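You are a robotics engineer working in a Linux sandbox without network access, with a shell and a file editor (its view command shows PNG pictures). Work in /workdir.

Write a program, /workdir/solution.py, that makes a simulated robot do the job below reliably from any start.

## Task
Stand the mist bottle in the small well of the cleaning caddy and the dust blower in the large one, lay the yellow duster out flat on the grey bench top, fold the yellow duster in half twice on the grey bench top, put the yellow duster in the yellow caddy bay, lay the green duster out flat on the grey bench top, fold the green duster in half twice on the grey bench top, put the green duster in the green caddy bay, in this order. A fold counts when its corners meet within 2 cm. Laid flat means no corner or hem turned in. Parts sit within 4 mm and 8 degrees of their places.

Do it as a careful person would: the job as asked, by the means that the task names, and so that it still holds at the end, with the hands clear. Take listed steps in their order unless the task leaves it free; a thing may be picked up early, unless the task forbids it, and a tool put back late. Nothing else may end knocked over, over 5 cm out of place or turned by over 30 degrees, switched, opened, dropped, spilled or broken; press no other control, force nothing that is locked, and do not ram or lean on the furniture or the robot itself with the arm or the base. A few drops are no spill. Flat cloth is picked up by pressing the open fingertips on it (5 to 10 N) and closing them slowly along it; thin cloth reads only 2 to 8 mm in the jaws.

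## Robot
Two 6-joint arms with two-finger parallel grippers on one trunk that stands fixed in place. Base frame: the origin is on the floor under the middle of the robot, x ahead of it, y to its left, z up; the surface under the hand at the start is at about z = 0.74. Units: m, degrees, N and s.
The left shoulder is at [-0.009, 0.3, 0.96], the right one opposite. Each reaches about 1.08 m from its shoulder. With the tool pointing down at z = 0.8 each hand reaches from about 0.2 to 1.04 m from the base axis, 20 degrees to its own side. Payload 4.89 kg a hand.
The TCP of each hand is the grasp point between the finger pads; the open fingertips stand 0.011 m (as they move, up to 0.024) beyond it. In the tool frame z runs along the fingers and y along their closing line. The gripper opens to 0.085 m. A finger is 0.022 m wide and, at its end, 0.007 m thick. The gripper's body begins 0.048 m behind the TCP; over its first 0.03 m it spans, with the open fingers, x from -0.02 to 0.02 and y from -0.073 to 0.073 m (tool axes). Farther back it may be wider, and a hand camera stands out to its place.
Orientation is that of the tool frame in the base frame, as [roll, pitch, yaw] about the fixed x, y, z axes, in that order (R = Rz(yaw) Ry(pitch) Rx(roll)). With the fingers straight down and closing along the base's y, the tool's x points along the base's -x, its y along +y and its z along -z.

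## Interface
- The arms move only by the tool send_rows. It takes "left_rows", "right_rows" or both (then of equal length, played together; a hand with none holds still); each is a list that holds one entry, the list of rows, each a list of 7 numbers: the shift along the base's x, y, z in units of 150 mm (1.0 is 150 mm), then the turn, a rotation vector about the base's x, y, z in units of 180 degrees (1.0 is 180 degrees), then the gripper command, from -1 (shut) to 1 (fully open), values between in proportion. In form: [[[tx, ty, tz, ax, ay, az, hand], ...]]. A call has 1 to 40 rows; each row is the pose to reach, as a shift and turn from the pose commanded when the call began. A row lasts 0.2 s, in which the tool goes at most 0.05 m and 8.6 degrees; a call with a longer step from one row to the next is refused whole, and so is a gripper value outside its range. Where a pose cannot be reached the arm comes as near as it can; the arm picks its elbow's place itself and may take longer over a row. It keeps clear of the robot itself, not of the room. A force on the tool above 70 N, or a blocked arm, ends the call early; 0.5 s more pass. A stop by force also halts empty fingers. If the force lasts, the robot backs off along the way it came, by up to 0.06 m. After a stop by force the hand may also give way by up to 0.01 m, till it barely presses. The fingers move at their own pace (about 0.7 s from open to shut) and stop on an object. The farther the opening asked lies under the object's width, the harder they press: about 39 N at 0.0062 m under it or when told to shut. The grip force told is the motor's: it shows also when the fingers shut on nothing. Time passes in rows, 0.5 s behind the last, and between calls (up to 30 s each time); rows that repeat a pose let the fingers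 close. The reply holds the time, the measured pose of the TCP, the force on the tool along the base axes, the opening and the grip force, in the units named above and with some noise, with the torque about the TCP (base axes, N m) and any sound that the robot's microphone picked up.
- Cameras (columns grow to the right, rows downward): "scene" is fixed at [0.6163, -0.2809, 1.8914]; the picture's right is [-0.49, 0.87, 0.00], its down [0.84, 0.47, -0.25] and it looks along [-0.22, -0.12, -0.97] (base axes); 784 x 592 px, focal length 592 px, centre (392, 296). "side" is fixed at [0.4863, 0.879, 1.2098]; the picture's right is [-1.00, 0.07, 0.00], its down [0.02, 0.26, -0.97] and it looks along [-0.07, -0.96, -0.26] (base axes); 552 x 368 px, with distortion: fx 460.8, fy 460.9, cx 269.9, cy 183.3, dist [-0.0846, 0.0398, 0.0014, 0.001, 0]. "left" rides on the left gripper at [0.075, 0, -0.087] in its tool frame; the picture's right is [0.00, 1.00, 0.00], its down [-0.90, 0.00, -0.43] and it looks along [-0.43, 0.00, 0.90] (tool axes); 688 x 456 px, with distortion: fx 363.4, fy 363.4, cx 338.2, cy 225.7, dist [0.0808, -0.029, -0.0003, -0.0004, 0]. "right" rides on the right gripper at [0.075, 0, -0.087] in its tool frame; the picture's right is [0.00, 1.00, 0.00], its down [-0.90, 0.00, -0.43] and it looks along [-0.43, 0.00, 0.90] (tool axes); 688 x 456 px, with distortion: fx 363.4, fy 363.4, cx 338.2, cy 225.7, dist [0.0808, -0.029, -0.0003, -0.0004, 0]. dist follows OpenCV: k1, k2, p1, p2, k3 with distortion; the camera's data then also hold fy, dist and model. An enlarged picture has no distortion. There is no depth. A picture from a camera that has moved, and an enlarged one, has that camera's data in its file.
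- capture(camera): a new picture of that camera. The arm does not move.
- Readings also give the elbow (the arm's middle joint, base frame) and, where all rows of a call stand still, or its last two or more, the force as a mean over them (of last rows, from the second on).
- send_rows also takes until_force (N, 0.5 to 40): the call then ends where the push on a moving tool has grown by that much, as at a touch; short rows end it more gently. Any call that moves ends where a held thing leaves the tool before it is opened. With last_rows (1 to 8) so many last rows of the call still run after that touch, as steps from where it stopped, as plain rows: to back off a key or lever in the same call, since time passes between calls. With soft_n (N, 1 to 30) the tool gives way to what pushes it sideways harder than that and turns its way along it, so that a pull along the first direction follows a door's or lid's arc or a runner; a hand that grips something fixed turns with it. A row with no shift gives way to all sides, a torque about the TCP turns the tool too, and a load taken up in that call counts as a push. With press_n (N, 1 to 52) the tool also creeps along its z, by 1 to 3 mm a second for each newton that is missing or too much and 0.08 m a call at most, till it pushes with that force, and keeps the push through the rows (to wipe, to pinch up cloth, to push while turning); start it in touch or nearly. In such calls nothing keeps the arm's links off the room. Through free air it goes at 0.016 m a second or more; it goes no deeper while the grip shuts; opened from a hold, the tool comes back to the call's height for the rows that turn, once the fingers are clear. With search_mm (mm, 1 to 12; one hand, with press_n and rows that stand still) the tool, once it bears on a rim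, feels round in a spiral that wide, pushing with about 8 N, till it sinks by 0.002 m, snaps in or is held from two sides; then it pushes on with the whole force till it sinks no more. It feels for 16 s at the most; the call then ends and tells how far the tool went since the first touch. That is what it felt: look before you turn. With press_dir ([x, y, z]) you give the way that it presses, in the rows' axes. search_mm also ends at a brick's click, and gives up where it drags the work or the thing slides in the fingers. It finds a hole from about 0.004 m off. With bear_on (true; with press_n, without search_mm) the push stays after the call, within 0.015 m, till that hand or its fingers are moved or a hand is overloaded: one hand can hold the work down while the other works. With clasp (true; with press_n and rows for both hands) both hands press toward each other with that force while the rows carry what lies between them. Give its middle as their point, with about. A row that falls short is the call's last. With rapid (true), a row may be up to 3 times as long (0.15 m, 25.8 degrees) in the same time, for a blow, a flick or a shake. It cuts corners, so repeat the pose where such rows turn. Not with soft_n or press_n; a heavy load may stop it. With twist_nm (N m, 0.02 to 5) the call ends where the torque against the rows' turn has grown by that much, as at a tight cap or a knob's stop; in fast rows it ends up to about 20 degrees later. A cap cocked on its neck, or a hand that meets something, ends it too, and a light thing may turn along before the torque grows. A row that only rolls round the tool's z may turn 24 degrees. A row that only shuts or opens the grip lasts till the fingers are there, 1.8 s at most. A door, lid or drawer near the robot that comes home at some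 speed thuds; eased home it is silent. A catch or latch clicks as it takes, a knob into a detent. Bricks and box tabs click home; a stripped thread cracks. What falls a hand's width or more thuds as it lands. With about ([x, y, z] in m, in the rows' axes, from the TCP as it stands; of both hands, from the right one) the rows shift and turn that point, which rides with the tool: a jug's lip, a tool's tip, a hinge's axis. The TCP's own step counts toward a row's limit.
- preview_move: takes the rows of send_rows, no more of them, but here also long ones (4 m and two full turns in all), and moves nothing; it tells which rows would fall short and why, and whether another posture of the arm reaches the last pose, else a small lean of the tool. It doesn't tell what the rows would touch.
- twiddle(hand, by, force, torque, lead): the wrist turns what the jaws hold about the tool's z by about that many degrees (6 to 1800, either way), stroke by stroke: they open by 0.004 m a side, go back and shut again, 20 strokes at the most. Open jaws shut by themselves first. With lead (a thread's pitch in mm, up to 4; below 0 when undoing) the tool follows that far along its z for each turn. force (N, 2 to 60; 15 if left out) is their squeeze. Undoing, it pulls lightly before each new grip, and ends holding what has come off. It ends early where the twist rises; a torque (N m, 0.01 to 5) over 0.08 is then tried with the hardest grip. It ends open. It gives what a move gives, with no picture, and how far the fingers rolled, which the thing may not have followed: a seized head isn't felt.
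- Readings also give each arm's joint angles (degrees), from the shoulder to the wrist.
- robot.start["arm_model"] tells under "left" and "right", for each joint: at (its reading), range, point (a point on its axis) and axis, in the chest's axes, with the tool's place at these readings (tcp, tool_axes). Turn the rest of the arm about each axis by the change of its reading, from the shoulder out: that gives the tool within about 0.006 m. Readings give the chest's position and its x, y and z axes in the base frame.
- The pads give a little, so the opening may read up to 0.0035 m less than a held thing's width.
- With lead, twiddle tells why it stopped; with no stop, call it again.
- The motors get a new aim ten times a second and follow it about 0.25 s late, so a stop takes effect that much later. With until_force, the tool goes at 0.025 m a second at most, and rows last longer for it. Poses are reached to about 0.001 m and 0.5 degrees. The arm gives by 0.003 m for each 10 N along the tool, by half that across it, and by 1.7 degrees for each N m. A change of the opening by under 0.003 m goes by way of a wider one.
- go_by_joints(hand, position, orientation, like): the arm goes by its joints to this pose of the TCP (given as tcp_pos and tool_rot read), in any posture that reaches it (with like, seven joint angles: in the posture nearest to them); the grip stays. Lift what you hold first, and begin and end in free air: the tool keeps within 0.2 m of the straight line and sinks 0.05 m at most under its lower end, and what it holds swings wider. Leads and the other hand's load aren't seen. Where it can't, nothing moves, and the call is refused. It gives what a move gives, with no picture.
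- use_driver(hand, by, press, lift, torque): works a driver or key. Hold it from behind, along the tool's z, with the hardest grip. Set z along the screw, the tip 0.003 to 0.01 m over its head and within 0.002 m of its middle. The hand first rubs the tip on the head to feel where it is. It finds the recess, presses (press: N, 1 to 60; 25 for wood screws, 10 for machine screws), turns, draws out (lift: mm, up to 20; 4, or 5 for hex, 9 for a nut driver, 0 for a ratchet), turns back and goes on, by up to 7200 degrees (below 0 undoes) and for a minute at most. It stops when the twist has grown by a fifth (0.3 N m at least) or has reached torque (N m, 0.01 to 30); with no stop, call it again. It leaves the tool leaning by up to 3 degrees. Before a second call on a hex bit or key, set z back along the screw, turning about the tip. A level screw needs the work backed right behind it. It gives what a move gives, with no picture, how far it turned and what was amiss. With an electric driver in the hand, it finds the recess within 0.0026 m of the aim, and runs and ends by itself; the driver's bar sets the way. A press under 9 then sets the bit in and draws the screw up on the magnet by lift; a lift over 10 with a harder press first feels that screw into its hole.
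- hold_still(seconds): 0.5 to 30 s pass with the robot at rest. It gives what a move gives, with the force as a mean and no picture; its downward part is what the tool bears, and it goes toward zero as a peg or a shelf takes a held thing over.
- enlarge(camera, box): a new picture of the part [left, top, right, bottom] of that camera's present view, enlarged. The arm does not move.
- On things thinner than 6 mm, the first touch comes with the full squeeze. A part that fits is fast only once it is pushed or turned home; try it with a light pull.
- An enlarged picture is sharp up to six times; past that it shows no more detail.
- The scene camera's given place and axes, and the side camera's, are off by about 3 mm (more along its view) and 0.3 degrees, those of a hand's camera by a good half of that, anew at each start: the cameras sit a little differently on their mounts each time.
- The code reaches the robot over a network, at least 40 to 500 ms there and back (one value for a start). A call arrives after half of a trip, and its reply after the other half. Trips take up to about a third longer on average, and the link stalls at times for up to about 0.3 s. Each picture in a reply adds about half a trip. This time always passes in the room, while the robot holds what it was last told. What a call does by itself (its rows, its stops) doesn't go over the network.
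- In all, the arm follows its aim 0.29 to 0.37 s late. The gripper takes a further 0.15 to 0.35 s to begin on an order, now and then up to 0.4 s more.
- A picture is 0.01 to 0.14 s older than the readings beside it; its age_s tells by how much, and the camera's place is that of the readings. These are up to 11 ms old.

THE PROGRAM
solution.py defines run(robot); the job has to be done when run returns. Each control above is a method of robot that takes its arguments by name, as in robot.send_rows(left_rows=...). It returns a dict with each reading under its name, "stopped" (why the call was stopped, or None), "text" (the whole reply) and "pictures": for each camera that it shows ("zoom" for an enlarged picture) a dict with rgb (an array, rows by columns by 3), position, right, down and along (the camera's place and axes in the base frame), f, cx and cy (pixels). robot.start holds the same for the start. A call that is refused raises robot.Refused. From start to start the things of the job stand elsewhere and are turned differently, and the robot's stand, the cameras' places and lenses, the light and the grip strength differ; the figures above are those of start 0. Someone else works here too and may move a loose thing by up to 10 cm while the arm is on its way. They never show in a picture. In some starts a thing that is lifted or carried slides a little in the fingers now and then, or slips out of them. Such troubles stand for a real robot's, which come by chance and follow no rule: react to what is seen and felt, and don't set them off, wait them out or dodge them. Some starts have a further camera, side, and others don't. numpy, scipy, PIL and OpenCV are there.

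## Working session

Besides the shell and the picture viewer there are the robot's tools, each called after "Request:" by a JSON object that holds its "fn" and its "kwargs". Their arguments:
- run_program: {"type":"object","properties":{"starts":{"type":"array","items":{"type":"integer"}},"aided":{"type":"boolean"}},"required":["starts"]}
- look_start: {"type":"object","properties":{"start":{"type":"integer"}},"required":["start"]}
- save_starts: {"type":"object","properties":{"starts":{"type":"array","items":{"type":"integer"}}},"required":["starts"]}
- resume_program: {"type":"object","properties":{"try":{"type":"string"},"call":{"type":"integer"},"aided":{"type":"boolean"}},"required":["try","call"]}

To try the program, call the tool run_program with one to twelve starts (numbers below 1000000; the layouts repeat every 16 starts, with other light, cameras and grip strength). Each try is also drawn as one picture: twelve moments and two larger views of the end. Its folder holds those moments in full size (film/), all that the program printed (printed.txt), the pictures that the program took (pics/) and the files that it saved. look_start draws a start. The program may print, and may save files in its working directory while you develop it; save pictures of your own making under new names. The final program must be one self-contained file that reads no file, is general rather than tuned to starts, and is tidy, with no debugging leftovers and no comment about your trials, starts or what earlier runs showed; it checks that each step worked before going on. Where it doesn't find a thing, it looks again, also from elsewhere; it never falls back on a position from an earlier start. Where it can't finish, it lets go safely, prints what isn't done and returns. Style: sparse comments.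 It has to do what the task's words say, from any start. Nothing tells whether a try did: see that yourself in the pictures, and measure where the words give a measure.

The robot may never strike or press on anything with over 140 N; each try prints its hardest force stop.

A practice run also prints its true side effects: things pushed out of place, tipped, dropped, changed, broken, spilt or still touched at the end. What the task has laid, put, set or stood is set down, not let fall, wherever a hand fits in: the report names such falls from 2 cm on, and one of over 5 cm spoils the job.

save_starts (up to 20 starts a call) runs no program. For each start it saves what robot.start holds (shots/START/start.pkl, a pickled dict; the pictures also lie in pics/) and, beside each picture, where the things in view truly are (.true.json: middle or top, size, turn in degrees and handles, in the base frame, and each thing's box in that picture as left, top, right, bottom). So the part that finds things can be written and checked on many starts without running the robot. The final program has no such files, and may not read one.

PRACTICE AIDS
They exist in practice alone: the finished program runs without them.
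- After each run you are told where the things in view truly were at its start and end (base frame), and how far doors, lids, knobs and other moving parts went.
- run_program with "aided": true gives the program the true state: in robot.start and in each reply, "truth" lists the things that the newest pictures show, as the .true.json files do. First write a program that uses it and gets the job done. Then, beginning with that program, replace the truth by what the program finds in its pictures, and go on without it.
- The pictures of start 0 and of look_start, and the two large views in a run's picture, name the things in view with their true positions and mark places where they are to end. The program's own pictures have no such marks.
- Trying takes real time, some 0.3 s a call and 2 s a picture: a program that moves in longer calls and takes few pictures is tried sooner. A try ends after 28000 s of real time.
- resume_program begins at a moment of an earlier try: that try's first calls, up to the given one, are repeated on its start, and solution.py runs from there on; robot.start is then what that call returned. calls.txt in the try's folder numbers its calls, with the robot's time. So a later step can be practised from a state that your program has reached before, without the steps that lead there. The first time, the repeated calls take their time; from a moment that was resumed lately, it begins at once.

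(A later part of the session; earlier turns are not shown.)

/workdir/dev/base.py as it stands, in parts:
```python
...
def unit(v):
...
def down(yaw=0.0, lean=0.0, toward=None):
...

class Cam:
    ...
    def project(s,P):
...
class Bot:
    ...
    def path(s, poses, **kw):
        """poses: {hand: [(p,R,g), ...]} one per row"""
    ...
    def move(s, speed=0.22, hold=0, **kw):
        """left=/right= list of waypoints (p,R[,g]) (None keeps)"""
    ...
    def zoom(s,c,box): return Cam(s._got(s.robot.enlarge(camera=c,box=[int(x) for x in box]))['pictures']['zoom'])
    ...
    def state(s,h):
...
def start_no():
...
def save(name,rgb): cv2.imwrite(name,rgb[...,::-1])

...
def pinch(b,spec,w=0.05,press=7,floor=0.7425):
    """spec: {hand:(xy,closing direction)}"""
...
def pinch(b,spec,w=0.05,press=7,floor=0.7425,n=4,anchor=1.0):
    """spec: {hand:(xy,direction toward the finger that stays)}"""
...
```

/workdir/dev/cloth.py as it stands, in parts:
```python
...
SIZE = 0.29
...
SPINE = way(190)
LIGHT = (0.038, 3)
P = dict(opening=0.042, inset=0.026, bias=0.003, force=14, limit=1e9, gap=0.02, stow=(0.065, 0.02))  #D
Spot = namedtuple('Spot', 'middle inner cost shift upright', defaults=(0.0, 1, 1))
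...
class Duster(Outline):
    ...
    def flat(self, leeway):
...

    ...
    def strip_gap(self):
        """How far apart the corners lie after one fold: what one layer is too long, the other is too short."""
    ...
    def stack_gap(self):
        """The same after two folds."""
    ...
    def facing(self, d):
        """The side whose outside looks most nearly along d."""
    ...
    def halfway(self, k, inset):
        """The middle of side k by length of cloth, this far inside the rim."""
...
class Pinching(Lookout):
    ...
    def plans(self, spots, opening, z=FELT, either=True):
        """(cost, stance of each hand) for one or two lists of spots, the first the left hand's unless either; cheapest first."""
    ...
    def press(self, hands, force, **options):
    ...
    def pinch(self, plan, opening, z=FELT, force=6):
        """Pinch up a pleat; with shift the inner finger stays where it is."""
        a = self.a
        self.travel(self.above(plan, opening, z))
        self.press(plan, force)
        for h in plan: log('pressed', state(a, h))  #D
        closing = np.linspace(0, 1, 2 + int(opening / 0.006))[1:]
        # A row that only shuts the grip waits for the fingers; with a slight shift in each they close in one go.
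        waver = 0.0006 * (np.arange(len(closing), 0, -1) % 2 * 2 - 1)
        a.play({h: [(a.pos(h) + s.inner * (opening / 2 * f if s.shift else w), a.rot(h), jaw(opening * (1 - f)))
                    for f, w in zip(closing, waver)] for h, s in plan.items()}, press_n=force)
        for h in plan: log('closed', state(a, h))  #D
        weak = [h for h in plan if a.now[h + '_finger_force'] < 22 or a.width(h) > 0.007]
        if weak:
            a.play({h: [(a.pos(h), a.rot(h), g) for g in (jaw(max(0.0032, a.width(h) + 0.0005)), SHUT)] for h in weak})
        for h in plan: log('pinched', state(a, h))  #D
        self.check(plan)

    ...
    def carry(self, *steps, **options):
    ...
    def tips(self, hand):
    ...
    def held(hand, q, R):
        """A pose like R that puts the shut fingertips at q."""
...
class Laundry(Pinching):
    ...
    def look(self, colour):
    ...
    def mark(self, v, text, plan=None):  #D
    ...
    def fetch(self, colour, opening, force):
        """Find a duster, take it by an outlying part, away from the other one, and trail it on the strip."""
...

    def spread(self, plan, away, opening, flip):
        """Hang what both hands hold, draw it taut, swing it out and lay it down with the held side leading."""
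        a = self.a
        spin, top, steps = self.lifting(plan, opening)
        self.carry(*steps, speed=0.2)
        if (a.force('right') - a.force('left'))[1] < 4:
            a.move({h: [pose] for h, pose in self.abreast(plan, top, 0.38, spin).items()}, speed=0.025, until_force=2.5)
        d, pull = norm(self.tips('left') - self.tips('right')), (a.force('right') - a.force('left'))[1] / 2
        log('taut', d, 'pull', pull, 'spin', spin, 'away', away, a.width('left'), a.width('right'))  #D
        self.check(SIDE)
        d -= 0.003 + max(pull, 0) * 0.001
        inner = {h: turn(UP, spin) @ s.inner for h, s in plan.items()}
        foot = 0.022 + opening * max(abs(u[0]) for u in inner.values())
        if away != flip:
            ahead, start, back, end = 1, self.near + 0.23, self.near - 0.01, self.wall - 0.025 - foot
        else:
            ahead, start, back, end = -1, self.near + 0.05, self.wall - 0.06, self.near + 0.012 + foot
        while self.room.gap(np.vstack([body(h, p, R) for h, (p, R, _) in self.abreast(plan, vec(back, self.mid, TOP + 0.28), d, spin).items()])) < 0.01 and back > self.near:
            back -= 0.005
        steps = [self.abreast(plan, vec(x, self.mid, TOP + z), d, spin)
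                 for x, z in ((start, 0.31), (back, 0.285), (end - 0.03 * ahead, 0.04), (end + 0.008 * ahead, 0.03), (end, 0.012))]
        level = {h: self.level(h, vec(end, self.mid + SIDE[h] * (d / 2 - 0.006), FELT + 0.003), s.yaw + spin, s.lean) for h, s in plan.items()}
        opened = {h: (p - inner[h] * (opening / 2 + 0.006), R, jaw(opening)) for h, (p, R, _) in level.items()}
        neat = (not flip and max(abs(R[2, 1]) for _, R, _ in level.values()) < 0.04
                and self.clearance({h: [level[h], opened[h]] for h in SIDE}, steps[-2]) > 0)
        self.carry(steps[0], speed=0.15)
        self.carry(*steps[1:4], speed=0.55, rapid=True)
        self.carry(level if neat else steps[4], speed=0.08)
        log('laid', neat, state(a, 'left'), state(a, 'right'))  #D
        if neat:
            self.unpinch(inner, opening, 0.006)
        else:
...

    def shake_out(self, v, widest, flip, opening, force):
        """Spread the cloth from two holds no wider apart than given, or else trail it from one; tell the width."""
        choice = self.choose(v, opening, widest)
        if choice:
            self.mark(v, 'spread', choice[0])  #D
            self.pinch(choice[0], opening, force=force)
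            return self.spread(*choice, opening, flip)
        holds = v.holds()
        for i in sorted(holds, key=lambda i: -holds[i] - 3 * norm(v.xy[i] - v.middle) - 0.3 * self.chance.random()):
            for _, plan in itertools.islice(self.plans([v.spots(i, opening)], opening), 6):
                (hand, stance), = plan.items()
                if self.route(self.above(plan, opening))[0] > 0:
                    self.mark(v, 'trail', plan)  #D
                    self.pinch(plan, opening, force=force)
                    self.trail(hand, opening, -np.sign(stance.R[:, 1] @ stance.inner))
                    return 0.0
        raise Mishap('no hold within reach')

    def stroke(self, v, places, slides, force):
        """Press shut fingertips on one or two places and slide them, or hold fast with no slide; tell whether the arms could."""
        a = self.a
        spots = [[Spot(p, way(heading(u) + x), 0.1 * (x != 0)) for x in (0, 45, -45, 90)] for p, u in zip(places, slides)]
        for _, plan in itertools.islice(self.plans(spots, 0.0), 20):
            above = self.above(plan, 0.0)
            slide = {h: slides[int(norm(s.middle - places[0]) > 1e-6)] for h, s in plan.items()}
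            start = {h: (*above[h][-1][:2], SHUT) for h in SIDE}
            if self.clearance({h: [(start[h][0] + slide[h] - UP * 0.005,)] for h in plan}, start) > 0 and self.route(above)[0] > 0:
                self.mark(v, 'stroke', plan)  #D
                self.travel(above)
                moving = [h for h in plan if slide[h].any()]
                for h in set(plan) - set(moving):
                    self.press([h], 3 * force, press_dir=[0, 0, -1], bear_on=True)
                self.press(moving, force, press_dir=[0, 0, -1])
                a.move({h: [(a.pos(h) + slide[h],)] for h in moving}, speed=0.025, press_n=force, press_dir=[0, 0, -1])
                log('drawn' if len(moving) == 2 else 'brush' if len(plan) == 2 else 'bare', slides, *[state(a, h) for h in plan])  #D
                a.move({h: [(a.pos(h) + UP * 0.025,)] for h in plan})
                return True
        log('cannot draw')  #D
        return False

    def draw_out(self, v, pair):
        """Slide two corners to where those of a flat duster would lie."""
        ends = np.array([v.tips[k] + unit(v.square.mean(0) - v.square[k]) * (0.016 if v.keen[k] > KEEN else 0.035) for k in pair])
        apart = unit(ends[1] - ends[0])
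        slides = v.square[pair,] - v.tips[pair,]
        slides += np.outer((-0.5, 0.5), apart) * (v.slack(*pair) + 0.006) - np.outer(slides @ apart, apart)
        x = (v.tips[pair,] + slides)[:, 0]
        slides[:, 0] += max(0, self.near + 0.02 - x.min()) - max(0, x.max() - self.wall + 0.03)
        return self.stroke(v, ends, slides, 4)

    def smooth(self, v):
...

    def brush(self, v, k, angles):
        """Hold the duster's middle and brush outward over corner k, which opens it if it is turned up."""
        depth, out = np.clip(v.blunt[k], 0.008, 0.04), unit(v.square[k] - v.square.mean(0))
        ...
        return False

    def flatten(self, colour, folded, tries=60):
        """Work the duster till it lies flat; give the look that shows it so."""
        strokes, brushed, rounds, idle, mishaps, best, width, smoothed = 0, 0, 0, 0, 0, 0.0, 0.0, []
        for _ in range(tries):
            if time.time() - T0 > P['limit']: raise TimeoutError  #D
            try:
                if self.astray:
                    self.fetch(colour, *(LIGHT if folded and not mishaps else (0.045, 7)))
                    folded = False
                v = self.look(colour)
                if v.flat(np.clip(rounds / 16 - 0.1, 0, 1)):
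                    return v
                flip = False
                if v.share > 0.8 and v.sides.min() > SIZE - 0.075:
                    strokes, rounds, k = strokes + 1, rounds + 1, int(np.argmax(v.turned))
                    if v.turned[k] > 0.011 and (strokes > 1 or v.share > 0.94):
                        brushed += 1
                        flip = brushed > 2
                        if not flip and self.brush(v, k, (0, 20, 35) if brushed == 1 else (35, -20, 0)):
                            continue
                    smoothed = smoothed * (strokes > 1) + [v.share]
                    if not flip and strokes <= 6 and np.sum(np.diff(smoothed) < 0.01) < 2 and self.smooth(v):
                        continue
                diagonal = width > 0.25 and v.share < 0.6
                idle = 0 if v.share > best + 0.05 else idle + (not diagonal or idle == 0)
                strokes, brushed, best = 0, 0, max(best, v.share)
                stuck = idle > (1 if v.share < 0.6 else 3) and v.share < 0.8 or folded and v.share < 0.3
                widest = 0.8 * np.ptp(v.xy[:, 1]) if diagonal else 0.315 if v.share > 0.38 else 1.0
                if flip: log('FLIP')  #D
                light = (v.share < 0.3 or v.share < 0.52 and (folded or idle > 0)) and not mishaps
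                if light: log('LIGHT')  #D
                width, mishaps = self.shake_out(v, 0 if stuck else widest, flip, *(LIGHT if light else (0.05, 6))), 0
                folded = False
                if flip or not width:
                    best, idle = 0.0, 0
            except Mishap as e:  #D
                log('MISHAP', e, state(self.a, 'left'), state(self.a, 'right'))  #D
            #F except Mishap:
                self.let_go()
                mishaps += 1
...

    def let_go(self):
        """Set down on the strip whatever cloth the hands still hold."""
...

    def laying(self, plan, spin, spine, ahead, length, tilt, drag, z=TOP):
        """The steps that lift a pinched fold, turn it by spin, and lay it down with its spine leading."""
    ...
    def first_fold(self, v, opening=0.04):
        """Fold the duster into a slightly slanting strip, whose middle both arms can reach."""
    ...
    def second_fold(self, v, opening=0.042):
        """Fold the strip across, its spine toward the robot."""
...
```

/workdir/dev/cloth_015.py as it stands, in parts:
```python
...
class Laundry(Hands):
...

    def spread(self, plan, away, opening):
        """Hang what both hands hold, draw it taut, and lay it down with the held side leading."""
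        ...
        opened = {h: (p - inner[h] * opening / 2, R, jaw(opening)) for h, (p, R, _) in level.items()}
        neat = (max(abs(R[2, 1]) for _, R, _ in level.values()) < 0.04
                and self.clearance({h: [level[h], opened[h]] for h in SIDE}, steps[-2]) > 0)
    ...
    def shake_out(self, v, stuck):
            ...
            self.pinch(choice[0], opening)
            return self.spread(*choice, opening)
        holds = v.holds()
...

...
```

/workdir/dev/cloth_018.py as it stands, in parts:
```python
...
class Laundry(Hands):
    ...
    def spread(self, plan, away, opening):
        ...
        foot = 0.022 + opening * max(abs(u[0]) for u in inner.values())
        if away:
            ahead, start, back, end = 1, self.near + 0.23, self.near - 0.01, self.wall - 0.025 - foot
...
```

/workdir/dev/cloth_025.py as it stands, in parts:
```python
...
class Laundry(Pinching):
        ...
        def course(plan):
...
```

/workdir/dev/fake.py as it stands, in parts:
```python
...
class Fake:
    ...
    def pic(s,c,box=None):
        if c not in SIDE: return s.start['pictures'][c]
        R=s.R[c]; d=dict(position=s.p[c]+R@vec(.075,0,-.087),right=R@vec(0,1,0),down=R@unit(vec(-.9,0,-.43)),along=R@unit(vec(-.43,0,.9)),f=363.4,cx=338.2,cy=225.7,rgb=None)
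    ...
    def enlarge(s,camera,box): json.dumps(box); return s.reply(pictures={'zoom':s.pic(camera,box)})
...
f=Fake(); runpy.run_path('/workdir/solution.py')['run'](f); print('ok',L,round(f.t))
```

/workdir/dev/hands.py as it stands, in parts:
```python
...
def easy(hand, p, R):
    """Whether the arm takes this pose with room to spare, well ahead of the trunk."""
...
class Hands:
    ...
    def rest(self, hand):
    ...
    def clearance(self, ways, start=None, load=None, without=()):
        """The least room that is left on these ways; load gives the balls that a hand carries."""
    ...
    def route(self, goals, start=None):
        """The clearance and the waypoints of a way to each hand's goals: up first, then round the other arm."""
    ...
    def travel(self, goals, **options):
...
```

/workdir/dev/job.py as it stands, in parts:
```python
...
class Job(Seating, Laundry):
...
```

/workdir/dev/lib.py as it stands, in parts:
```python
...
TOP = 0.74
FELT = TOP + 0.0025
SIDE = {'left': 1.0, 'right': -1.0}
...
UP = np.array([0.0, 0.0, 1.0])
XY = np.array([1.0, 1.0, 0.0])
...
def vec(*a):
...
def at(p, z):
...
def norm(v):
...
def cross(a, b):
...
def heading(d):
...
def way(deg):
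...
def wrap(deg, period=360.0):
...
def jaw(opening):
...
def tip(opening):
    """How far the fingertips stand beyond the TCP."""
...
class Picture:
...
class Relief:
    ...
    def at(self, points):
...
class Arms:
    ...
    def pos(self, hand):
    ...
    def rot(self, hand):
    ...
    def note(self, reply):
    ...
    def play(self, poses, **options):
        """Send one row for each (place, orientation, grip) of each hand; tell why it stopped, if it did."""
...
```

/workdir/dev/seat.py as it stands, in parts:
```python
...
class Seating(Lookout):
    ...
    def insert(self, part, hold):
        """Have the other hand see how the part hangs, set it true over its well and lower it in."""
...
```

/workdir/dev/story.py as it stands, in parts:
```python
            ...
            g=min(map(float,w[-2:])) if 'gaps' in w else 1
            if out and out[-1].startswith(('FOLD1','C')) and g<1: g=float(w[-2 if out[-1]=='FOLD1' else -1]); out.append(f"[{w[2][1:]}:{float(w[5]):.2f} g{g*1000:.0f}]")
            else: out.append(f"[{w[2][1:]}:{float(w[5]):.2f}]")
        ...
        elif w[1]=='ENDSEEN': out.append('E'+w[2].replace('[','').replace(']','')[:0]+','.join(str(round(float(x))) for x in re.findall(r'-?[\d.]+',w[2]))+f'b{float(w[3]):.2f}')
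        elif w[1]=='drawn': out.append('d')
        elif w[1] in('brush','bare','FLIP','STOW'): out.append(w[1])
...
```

```bash
cd /workdir; cp dev/cloth.py dev/cloth_029.py; python3 - <<'EOF'
s=open('dev/cloth.py').read()
def cut(a,b,new=''):
    global s
    i=s.index(a); j=s.index(b,i); s=s[:i]+new+s[j:]
def rep(a,b):
    global s
    assert s.count(a)==1,(a,s.count(a)); s=s.replace(a,b)
cut("    def brush(self","    def flatten(self")
cut("    def stroke(self","    def draw_out(self",'''    def stroke(self, v, places, slides):
        """Press shut fingertips on two places and slide them; tell whether the arms could."""
        a = self.a
        spots = [[Spot(p, way(heading(u) + x), 0.1 * (x != 0)) for x in (0, 45, -45, 90)] for p, u in zip(places, slides)]
        for _, plan in itertools.islice(self.plans(spots, 0.0), 20):
            above = self.above(plan, 0.0)
            slide = {h: slides[int(norm(s.middle - places[0]) > 1e-6)] for h, s in plan.items()}
            start = {h: (*above[h][-1][:2], SHUT) for h in SIDE}
            if self.clearance({h: [(start[h][0] + slide[h] - UP * 0.005,)] for h in plan}, start) > 0 and self.route(above)[0] > 0:
                self.mark(v, 'stroke', plan)  #D
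                self.travel(above)
                self.press(plan, 4, press_dir=[0, 0, -1])
                a.move({h: [(a.pos(h) + slide[h],)] for h in plan}, speed=0.025, press_n=4, press_dir=[0, 0, -1])
                log('drawn', slides, *[state(a, h) for h in plan])  #D
                a.move({h: [(a.pos(h) + UP * 0.025,)] for h in plan})
                return True
        log('cannot draw')  #D
        return False

''')
rep("return self.stroke(v, ends, slides, 4)","return self.stroke(v, ends, slides)")
cut("    def flatten(self","    def let_go(self",'''    def flatten(self, colour, folded, tries=60):
        """Work the duster till it lies flat; give the look that shows it so."""
        rounds, idle, mishaps, best, width, smoothed = 0, 0, 0, 0.0, 0.0, []
        for _ in range(tries):
            if time.time() - T0 > P['limit']: raise TimeoutError  #D
            try:
                if self.astray:
                    self.fetch(colour, *(LIGHT if folded and not mishaps else (0.045, 7)))
                    folded = False
                v = self.look(colour)
                if v.flat(np.clip(rounds / 16 - 0.1, 0, 1)):
                    return v
                if v.share > 0.8 and v.sides.min() > SIZE - 0.075:
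                    rounds, smoothed = rounds + 1, smoothed + [v.share]
                    tucked = v.turned.max() > (0.011 if len(smoothed) > 1 else 0.02 if v.share > 0.93 else 1)
                    if not tucked and len(smoothed) <= 5 and np.sum(np.diff(smoothed) < 0.01) < 2 and self.smooth(v):
                        continue
                diagonal = width > 0.25 and v.share < 0.6
                idle = 0 if v.share > best + 0.05 else idle + (not diagonal or idle == 0)
                smoothed, best = [], max(best, v.share)
                stuck = idle > (1 if v.share < 0.6 else 3) and v.share < 0.8 or folded and v.share < 0.3
                widest = 0.8 * np.ptp(v.xy[:, 1]) if diagonal else 0.315 if v.share > 0.38 else 1.0
                light = (v.share < 0.3 or v.share < 0.52 and (folded or idle > 0)) and not mishaps
                if light: log('LIGHT')  #D
                if folded and v.share < 0.56:
                    loose = -SPINE if v.share > 0.38 else way(45)
                    v.corners = {i: 1.0 for i in v.corners if (v.xy[i] - v.middle) @ loose > 0.04}
                width, mishaps, folded = self.shake_out(v, 0 if stuck else widest, *(LIGHT if light else (0.05, 6))), 0, False
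                if not width:
                    best, idle = 0.0, 0
            except Mishap as e:  #D
                log('MISHAP', e, state(self.a, 'left'), state(self.a, 'right'))  #D
            #F except Mishap:
                self.let_go()
                mishaps += 1
                self.astray |= mishaps % 3 == 0
        return None

''')
rep("def spread(self, plan, away, opening, flip):","def spread(self, plan, away, opening):")
rep("if away != flip:","if away:")
rep("neat = (not flip and max(","neat = (max(")
rep("def shake_out(self, v, widest, flip, opening, force):","def shake_out(self, v, widest, opening, force):")
rep("return self.spread(*choice, opening, flip)","return self.spread(*choice, opening)")
rep('''        weak = [h for h in plan if a.now[h + '_finger_force'] < 22 or a.width(h) > 0.007]
        if weak:
            a.play({h: [(a.pos(h), a.rot(h), g) for g in (jaw(max(0.0032, a.width(h) + 0.0005)), SHUT)] for h in weak})
''','''        for again in range(3):
            weak = [h for h in plan if a.now[h + '_finger_force'] < 22 or a.width(h) > 0.007 and not again]
            if weak:
                a.play({h: [(a.pos(h), a.rot(h), g) for g in (jaw(max(0.0032, a.width(h) + 0.0005)), SHUT)] for h in weak})
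''')
open('dev/cloth.py','w').write(s)
EOF
grep -n "def survey" -B8 -A2 dev/cloth.py; sed -n '/def lay(self/,/def folding/p' dev/cloth.py
```

```text
259-        return self.held(hand, q, down(yaw))
260-
261-
262-class Laundry(Pinching):
263-    """The work on the dusters, done on the clear strip of bench between the caddy and the wall."""
264-    astray = True
265-    n = 0  #D
266-
267:    def survey(self, colour, low, high, tallest=0.07):
268-        """The relief of a duster within a rectangle of the bench, told apart from the bay's walls."""
269-        a, y = self.a, (low[1] + high[1]) / 2
    def lay(self, plan, course):
        """Lift what is pinched, draw its ridge taut, lay it down and slip the fingers off it."""
        a = self.a
        self.carry(course(plan)[0], speed=0.1)
        if len(plan) == 2:
            apart = unit((self.tips('left') - self.tips('right')) * XY)
            before = norm(self.tips('left') - self.tips('right'))  #D
            a.move({h: [(a.pos(h) + apart * SIDE[h] * 0.012,)] for h in plan}, speed=0.008, until_force=1.5)
            log('tauten', norm(self.tips('left') - self.tips('right')) - before, (a.force('right') - a.force('left')) @ apart / 2)  #D
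        steps = course({h: s._replace(middle=self.tips(h) * XY) for h, s in plan.items()})
        for h in plan: log('hung', state(a, h))  #D
        self.carry(*steps[1:3], speed=0.12, hold=2)
        self.carry(*steps[3:], speed=0.1)
        for h in plan: log('laid', state(a, h))  #D
        a.move({h: [(a.pos(h) + UP * 0.012 * abs(a.rot(h)[2, 1]), None, jaw(0.028))] for h in plan}, speed=0.1)
        a.move({h: [(a.pos(h) - a.rot(h)[:, 2] * 0.04 + UP * 0.01,)] for h in plan}, speed=0.1)

    def folding(self, spots, across, spine, ahead, tilt, drag, opening):
```

```bash
cd /workdir; cat > solution.py <<'EOF'
import sys; sys.path.insert(0,'/workdir/dev')
from job import *
def shot(a,h,name,c,half):
    p=a.zoom(h,[c+vec(x,y,0)*half for x in(-1,1) for y in(-1,1)]); save(name+'.png',p.rgb); pickle.dump(p.data,open(name+'.pkl','wb'))
def aim(target,dist,yaw,pitch):
    R=down(yaw,pitch-25.5)
    return target-R@GAZE*dist-R@EYE,R,1.0
def close(w,name,c,pitches,yaws=(-90,-70,-110,-50),half=0.085):
    for pitch,yaw in itertools.product(pitches,yaws):
        goal={'left':[aim(c,0.25,yaw,pitch)],'right':w.rest('right')}
        if easy('left',*goal['left'][0][:2]) and w.route(goal)[0]>0:
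            w.travel(goal,hold=2); shot(w.a,'left',f'{name}{w.n:02d}',c,half); w.travel({h:w.rest(h) for h in SIDE}); return
    log('noview')
@guarded
def run(robot):
    w=Job(Arms(robot)); a=w.a; S=start_no(); colour='yellow'; P['limit']=1700; log('STEP',colour); fake=os.environ.get('FAKE'); N=[0]
    def snap(tag,c):
        if 'side' not in robot.start['pictures']: return
        pic=Picture(robot.start['pictures']['side']); H,W=pic.rgb.shape[:2]; hw=max(0.115*pic.f[0]/norm(c-pic.pos),W/12); hh=hw*H/W
        m=np.clip(pic.project(c),[hw,hh],[W-hw,H-hh]); N[0]+=1
        d=a.note(robot.enlarge(camera='side',box=[int(x) for x in(m[0]-hw,m[1]-hh,m[0]+hw,m[1]+hh)]))['pictures']['zoom']
        save(f'D{N[0]:02d}{tag}.png',d['rgb']); pickle.dump(d,open(f'D{N[0]:02d}{tag}.pkl','wb'))
    def late(more=0): return time.time()-T0>P['limit']+more
    def release(plan,c):
        a.move({h:[(a.pos(h)+UP*0.012*abs(a.rot(h)[2,1]),None,jaw(0.028))] for h in plan},speed=0.1,hold=2); snap('open',c)
        a.move({h:[(a.pos(h)-a.rot(h)[:,2]*0.04+UP*0.01,)] for h in plan},speed=0.1); snap('free',c)
    def lay2(plan,course):
        for again in range(2):
            if a.width('left')>0.0027: break
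            w.press(plan,5); o=P['opening']+0.004
            a.play({h:[(a.pos(h)+s.inner*0.0006*(-1)**i-a.rot(h)[:,2]*(tip(o*f)-tip(0)),a.rot(h),jaw(o*f)) for i,f in enumerate(np.linspace(0,1,8)[1:])] for h,s in plan.items()},press_n=5)
            a.move({h:[(a.pos(h)+UP*0.015,)] for h in plan}); w.pinch(plan,P['opening'],force=26); log('CATCH',a.width('left'),a.width('right'))
        w.carry(course(plan)[0],speed=0.1)
        now={h:s._replace(middle=w.tips(h)*XY) for h,s in plan.items()}; steps=course(now)
        w.carry(*steps[1:3],speed=0.12,hold=4); snap('hung',w.tips('left')-UP*0.07)
        c=vec(w.near+0.13,w.mid+0.07,TOP+0.02); k=course.keywords
        for i,(tilt,drag) in enumerate([(0,0.05),(48,0.05),(26,0.05)] if S%2 else [(0,0.05),(26,0.05),(48,0.05)]):
            for t in range(tilt,-1,-6):
                steps=w.laying(now,**{**k,'tilt':t,'drag':drag})
                if w.clearance({h:[s[h] for s in steps[3:]] for h in plan},steps[2])>0: break
            if i: w.carry({h:w.held(h,w.tips(h)+vec(0.06,0,0.13),steps[2][h][1]) for h in plan},steps[2],speed=0.12,hold=3)
            w.carry(*steps[3:],speed=0.1); log('laid',t,a.width('left'),a.width('right')); snap(f'laid{t}',c)
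        release(plan,c)
    def relay(v,d,force):
        k,z=v.facing(way(180)),FELT+0.006; inner=cross(UP,unit(v.quad[(k+1)%4]-v.quad[k])); opening=d+0.013; c=vec(w.near+0.13,w.mid+0.04,TOP+0.02)
        plan=next(p for _,p in w.plans([[Spot(v.halfway(k,d-opening/2),inner,0)]],opening,z) if 'right' in p and p['right'].R[1,0]<0)
        log('RELAY',d,force); w.pinch(plan,opening,z,force=force); snap(f'pinch{d*1000:.0f}',c)
        steps=w.laying({'right':plan['right']._replace(middle=w.tips('right')*XY)},wrap(-heading(inner)),vec(w.near+0.06+d/2,w.mid,0),way(180),SIZE/2-0.7*d,0,0,TOP+0.006)
        w.carry(steps[0],speed=0.1); w.carry(*steps[1:3],speed=0.12,hold=2); snap('hung',w.tips('right')-UP*0.06)
        w.carry(*steps[3:],speed=0.1); snap('laid',c); release(plan,c)
    def view():
        v=w.look(colour); close(w,'F',at(v.middle,TOP)+vec(0,0.07,0),(62,55,48,40)); return v
    lay=w.lay
    for n in range(1 if fake else 9):
        if late(-600): return
        v=w.flatten(colour,n>0)
        if not v: return
        try:
            w.lay=lay; w.first_fold(v); v=w.look(colour)
            if v.strip_gap()>0.03: log('REDO'); continue
            P['force']=(14,22)[(S//2+S//16+n)%2]; P['opening']=(0.042,0.032)[S//16%2]
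            w.lay=lay2; w.second_fold(v); v=view()
            for i in range(3):
                if v.stack_gap()>0.045 or late(200): break
                relay(v,(0.052,0.036,0.025)[(S+S//16+i)%3],(9,16)[S%2]); v=view()
        except Mishap as e: log('MISHAP',e); w.let_go()
EOF
sed -i "s/        if c not in SIDE: return s.start\['pictures'\]\[c\]/        if c not in SIDE: return s.start['pictures'][c]/" dev/fake.py
sed -i "s/elif w\[1\]=='drawn'/elif w[1]=='RELAY': out.append('R'+w[2][3:]+'N'+w[3])\n        elif w[1]=='drawn'/; s/startswith(('FOLD1','C'))/startswith(('FOLD1','C','R0','R2','R3','R5'))/" dev/story.py
for L in 0 3 14; do python3 dev/fake.py $L 2>&1 | tail -4;  grep -E "FOLD|tilt|RELAY|noview|MISH|REDO| laid [0-9]|TIGHT" /tmp/fake/000_start$L/log.txt | cut -d' ' -f2- | cut -c1-100 | tr '\n' ';'; echo; done
```

```text
ok 0 288
tilt 30 0.18 {left:(-269.3 0) right:(-89.26 0)} (18 31 18 31);FOLD 1;tilt 26 0.6467 {left:(191.6 0) right:(11.65 28)} (79 82 79 82);FOLD 2 0.042 0.026 14;laid 0 0.0034 0.0034;laid 26 0.0034 0.0034;laid 36 0.0034 0.0034;RELAY 0.052 9;RELAY 0.036 9;RELAY 0.025 9;
ok 3 258
tilt 30 0.1795 {left:(-89.74 0) right:(-89.74 0)} (15 32 15 32);FOLD 1;tilt 26 0.6467 {left:(191.6 0) right:(11.59 28)} (81 82 81 82);FOLD 2 0.042 0.026 22;laid 0 0.0034 0.0034;laid 36 0.0034 0.0034;laid 26 0.0034 0.0034;RELAY 0.052 16;RELAY 0.036 16;RELAY 0.025 16;
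ok 14 220
tilt 30 0.18 {left:(-268.9 0) right:(-88.9 0)} (18 31 18 31);FOLD 1;tilt 26 0.6467 {left:(191.7 0) right:(11.7 28)} (79 82 79 82);FOLD 2 0.042 0.026 22;laid 0 0.0034 0.0034;laid 26 0.0034 0.0034;laid 36 0.0034 0.0034;RELAY 0.025 9;RELAY 0.052 9;RELAY 0.036 9;
```

```bash
cd /workdir; ls; wc -l dev/*.py solution.py; cat solution.py
```

```text
dev
pics
runs
shots
solution.py
start0
   281 dev/base.py
   682 dev/cloth.py
   540 dev/cloth_015.py
   626 dev/cloth_018.py
   672 dev/cloth_020.py
   679 dev/cloth_024.py
   726 dev/cloth_025.py
   691 dev/cloth_028.py
   699 dev/cloth_029.py
   370 dev/cloth_old.py
    15 dev/corn.py
    46 dev/corner_t.py
    83 dev/dbg.py
    70 dev/fake.py
   180 dev/hands.py
   172 dev/hands_023.py
    34 dev/job.py
   471 dev/lib.py
   392 dev/lib_015.py
   401 dev/lib_018.py
   408 dev/lib_020.py
   448 dev/lib_022.py
   460 dev/lib_023.py
    33 dev/mkset.py
    17 dev/montage.py
    13 dev/ol_t.py
    13 dev/pick.py
    12 dev/plan_t.py
    17 dev/pol_t.py
   243 dev/seat.py
   205 dev/seat_023.py
    21 dev/seq.py
    14 dev/sharp_t.py
    12 dev/show.py
   251 dev/sight.py
   237 dev/sight_022.py
   249 dev/sight_023.py
     6 dev/stereo_t.py
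    30 dev/story.py
    14 dev/top.py
    66 solution.py
 10599 total
import sys; sys.path.insert(0,'/workdir/dev')
from job import *
def shot(a,h,name,c,half):
    p=a.zoom(h,[c+vec(x,y,0)*half for x in(-1,1) for y in(-1,1)]); save(name+'.png',p.rgb); pickle.dump(p.data,open(name+'.pkl','wb'))
def aim(target,dist,yaw,pitch):
    R=down(yaw,pitch-25.5)
    return target-R@GAZE*dist-R@EYE,R,1.0
def close(w,name,c,pitches,yaws=(-90,-70,-110,-50),half=0.085):
    for pitch,yaw in itertools.product(pitches,yaws):
        goal={'left':[aim(c,0.25,yaw,pitch)],'right':w.rest('right')}
        if easy('left',*goal['left'][0][:2]) and w.route(goal)[0]>0:
            w.travel(goal,hold=2); shot(w.a,'left',f'{name}{w.n:02d}',c,half); w.travel({h:w.rest(h) for h in SIDE}); return
    log('noview')
@guarded
def run(robot):
    w=Job(Arms(robot)); a=w.a; S=start_no(); colour='yellow'; P['limit']=1700; log('STEP',colour); fake=os.environ.get('FAKE'); N=[0]
    def snap(tag,c):
        if 'side' not in robot.start['pictures']: return
        pic=Picture(robot.start['pictures']['side']); H,W=pic.rgb.shape[:2]; hw=max(0.115*pic.f[0]/norm(c-pic.pos),W/12); hh=hw*H/W
        m=np.clip(pic.project(c),[hw,hh],[W-hw,H-hh]); N[0]+=1
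        d=a.note(robot.enlarge(camera='side',box=[int(x) for x in(m[0]-hw,m[1]-hh,m[0]+hw,m[1]+hh)]))['pictures']['zoom']
        save(f'D{N[0]:02d}{tag}.png',d['rgb']); pickle.dump(d,open(f'D{N[0]:02d}{tag}.pkl','wb'))
    def late(more=0): return time.time()-T0>P['limit']+more
    def release(plan,c):
        a.move({h:[(a.pos(h)+UP*0.012*abs(a.rot(h)[2,1]),None,jaw(0.028))] for h in plan},speed=0.1,hold=2); snap('open',c)
        a.move({h:[(a.pos(h)-a.rot(h)[:,2]*0.04+UP*0.01,)] for h in plan},speed=0.1); snap('free',c)
    def lay2(plan,course):
        for again in range(2):
            if a.width('left')>0.0027: break
            w.press(plan,5); o=P['opening']+0.004
            a.play({h:[(a.pos(h)+s.inner*0.0006*(-1)**i-a.rot(h)[:,2]*(tip(o*f)-tip(0)),a.rot(h),jaw(o*f)) for i,f in enumerate(np.linspace(0,1,8)[1:])] for h,s in plan.items()},press_n=5)
            a.move({h:[(a.pos(h)+UP*0.015,)] for h in plan}); w.pinch(plan,P['opening'],force=26); log('CATCH',a.width('left'),a.width('right'))
        w.carry(course(plan)[0],speed=0.1)
        now={h:s._replace(middle=w.tips(h)*XY) for h,s in plan.items()}; steps=course(now)
        w.carry(*steps[1:3],speed=0.12,hold=4); snap('hung',w.tips('left')-UP*0.07)
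        c=vec(w.near+0.13,w.mid+0.07,TOP+0.02); k=course.keywords
        for i,(tilt,drag) in enumerate([(0,0.05),(48,0.05),(26,0.05)] if S%2 else [(0,0.05),(26,0.05),(48,0.05)]):
            for t in range(tilt,-1,-6):
                steps=w.laying(now,**{**k,'tilt':t,'drag':drag})
                if w.clearance({h:[s[h] for s in steps[3:]] for h in plan},steps[2])>0: break
            if i: w.carry({h:w.held(h,w.tips(h)+vec(0.06,0,0.13),steps[2][h][1]) for h in plan},steps[2],speed=0.12,hold=3)
            w.carry(*steps[3:],speed=0.1); log('laid',t,a.width('left'),a.width('right')); snap(f'laid{t}',c)
        release(plan,c)
    def relay(v,d,force):
        k,z=v.facing(way(180)),FELT+0.006; inner=cross(UP,unit(v.quad[(k+1)%4]-v.quad[k])); opening=d+0.013; c=vec(w.near+0.13,w.mid+0.04,TOP+0.02)
        plan=next(p for _,p in w.plans([[Spot(v.halfway(k,d-opening/2),inner,0)]],opening,z) if 'right' in p and p['right'].R[1,0]<0)
        log('RELAY',d,force); w.pinch(plan,opening,z,force=force); snap(f'pinch{d*1000:.0f}',c)
        steps=w.laying({'right':plan['right']._replace(middle=w.tips('right')*XY)},wrap(-heading(inner)),vec(w.near+0.06+d/2,w.mid,0),way(180),SIZE/2-0.7*d,0,0,TOP+0.006)
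        w.carry(steps[0],speed=0.1); w.carry(*steps[1:3],speed=0.12,hold=2); snap('hung',w.tips('right')-UP*0.06)
        w.carry(*steps[3:],speed=0.1); snap('laid',c); release(plan,c)
    def view():
        v=w.look(colour); close(w,'F',at(v.middle,TOP)+vec(0,0.07,0),(62,55,48,40)); return v
    lay=w.lay
    for n in range(1 if fake else 9):
        if late(-600): return
        v=w.flatten(colour,n>0)
        if not v: return
        try:
            w.lay=lay; w.first_fold(v); v=w.look(colour)
            if v.strip_gap()>0.03: log('REDO'); continue
            P['force']=(14,22)[(S//2+S//16+n)%2]; P['opening']=(0.042,0.032)[S//16%2]
            w.lay=lay2; w.second_fold(v); v=view()
            for i in range(3):
                if v.stack_gap()>0.045 or late(200): break
                relay(v,(0.052,0.036,0.025)[(S+S//16+i)%3],(9,16)[S%2]); v=view()
        except Mishap as e: log('MISHAP',e); w.let_go()
```

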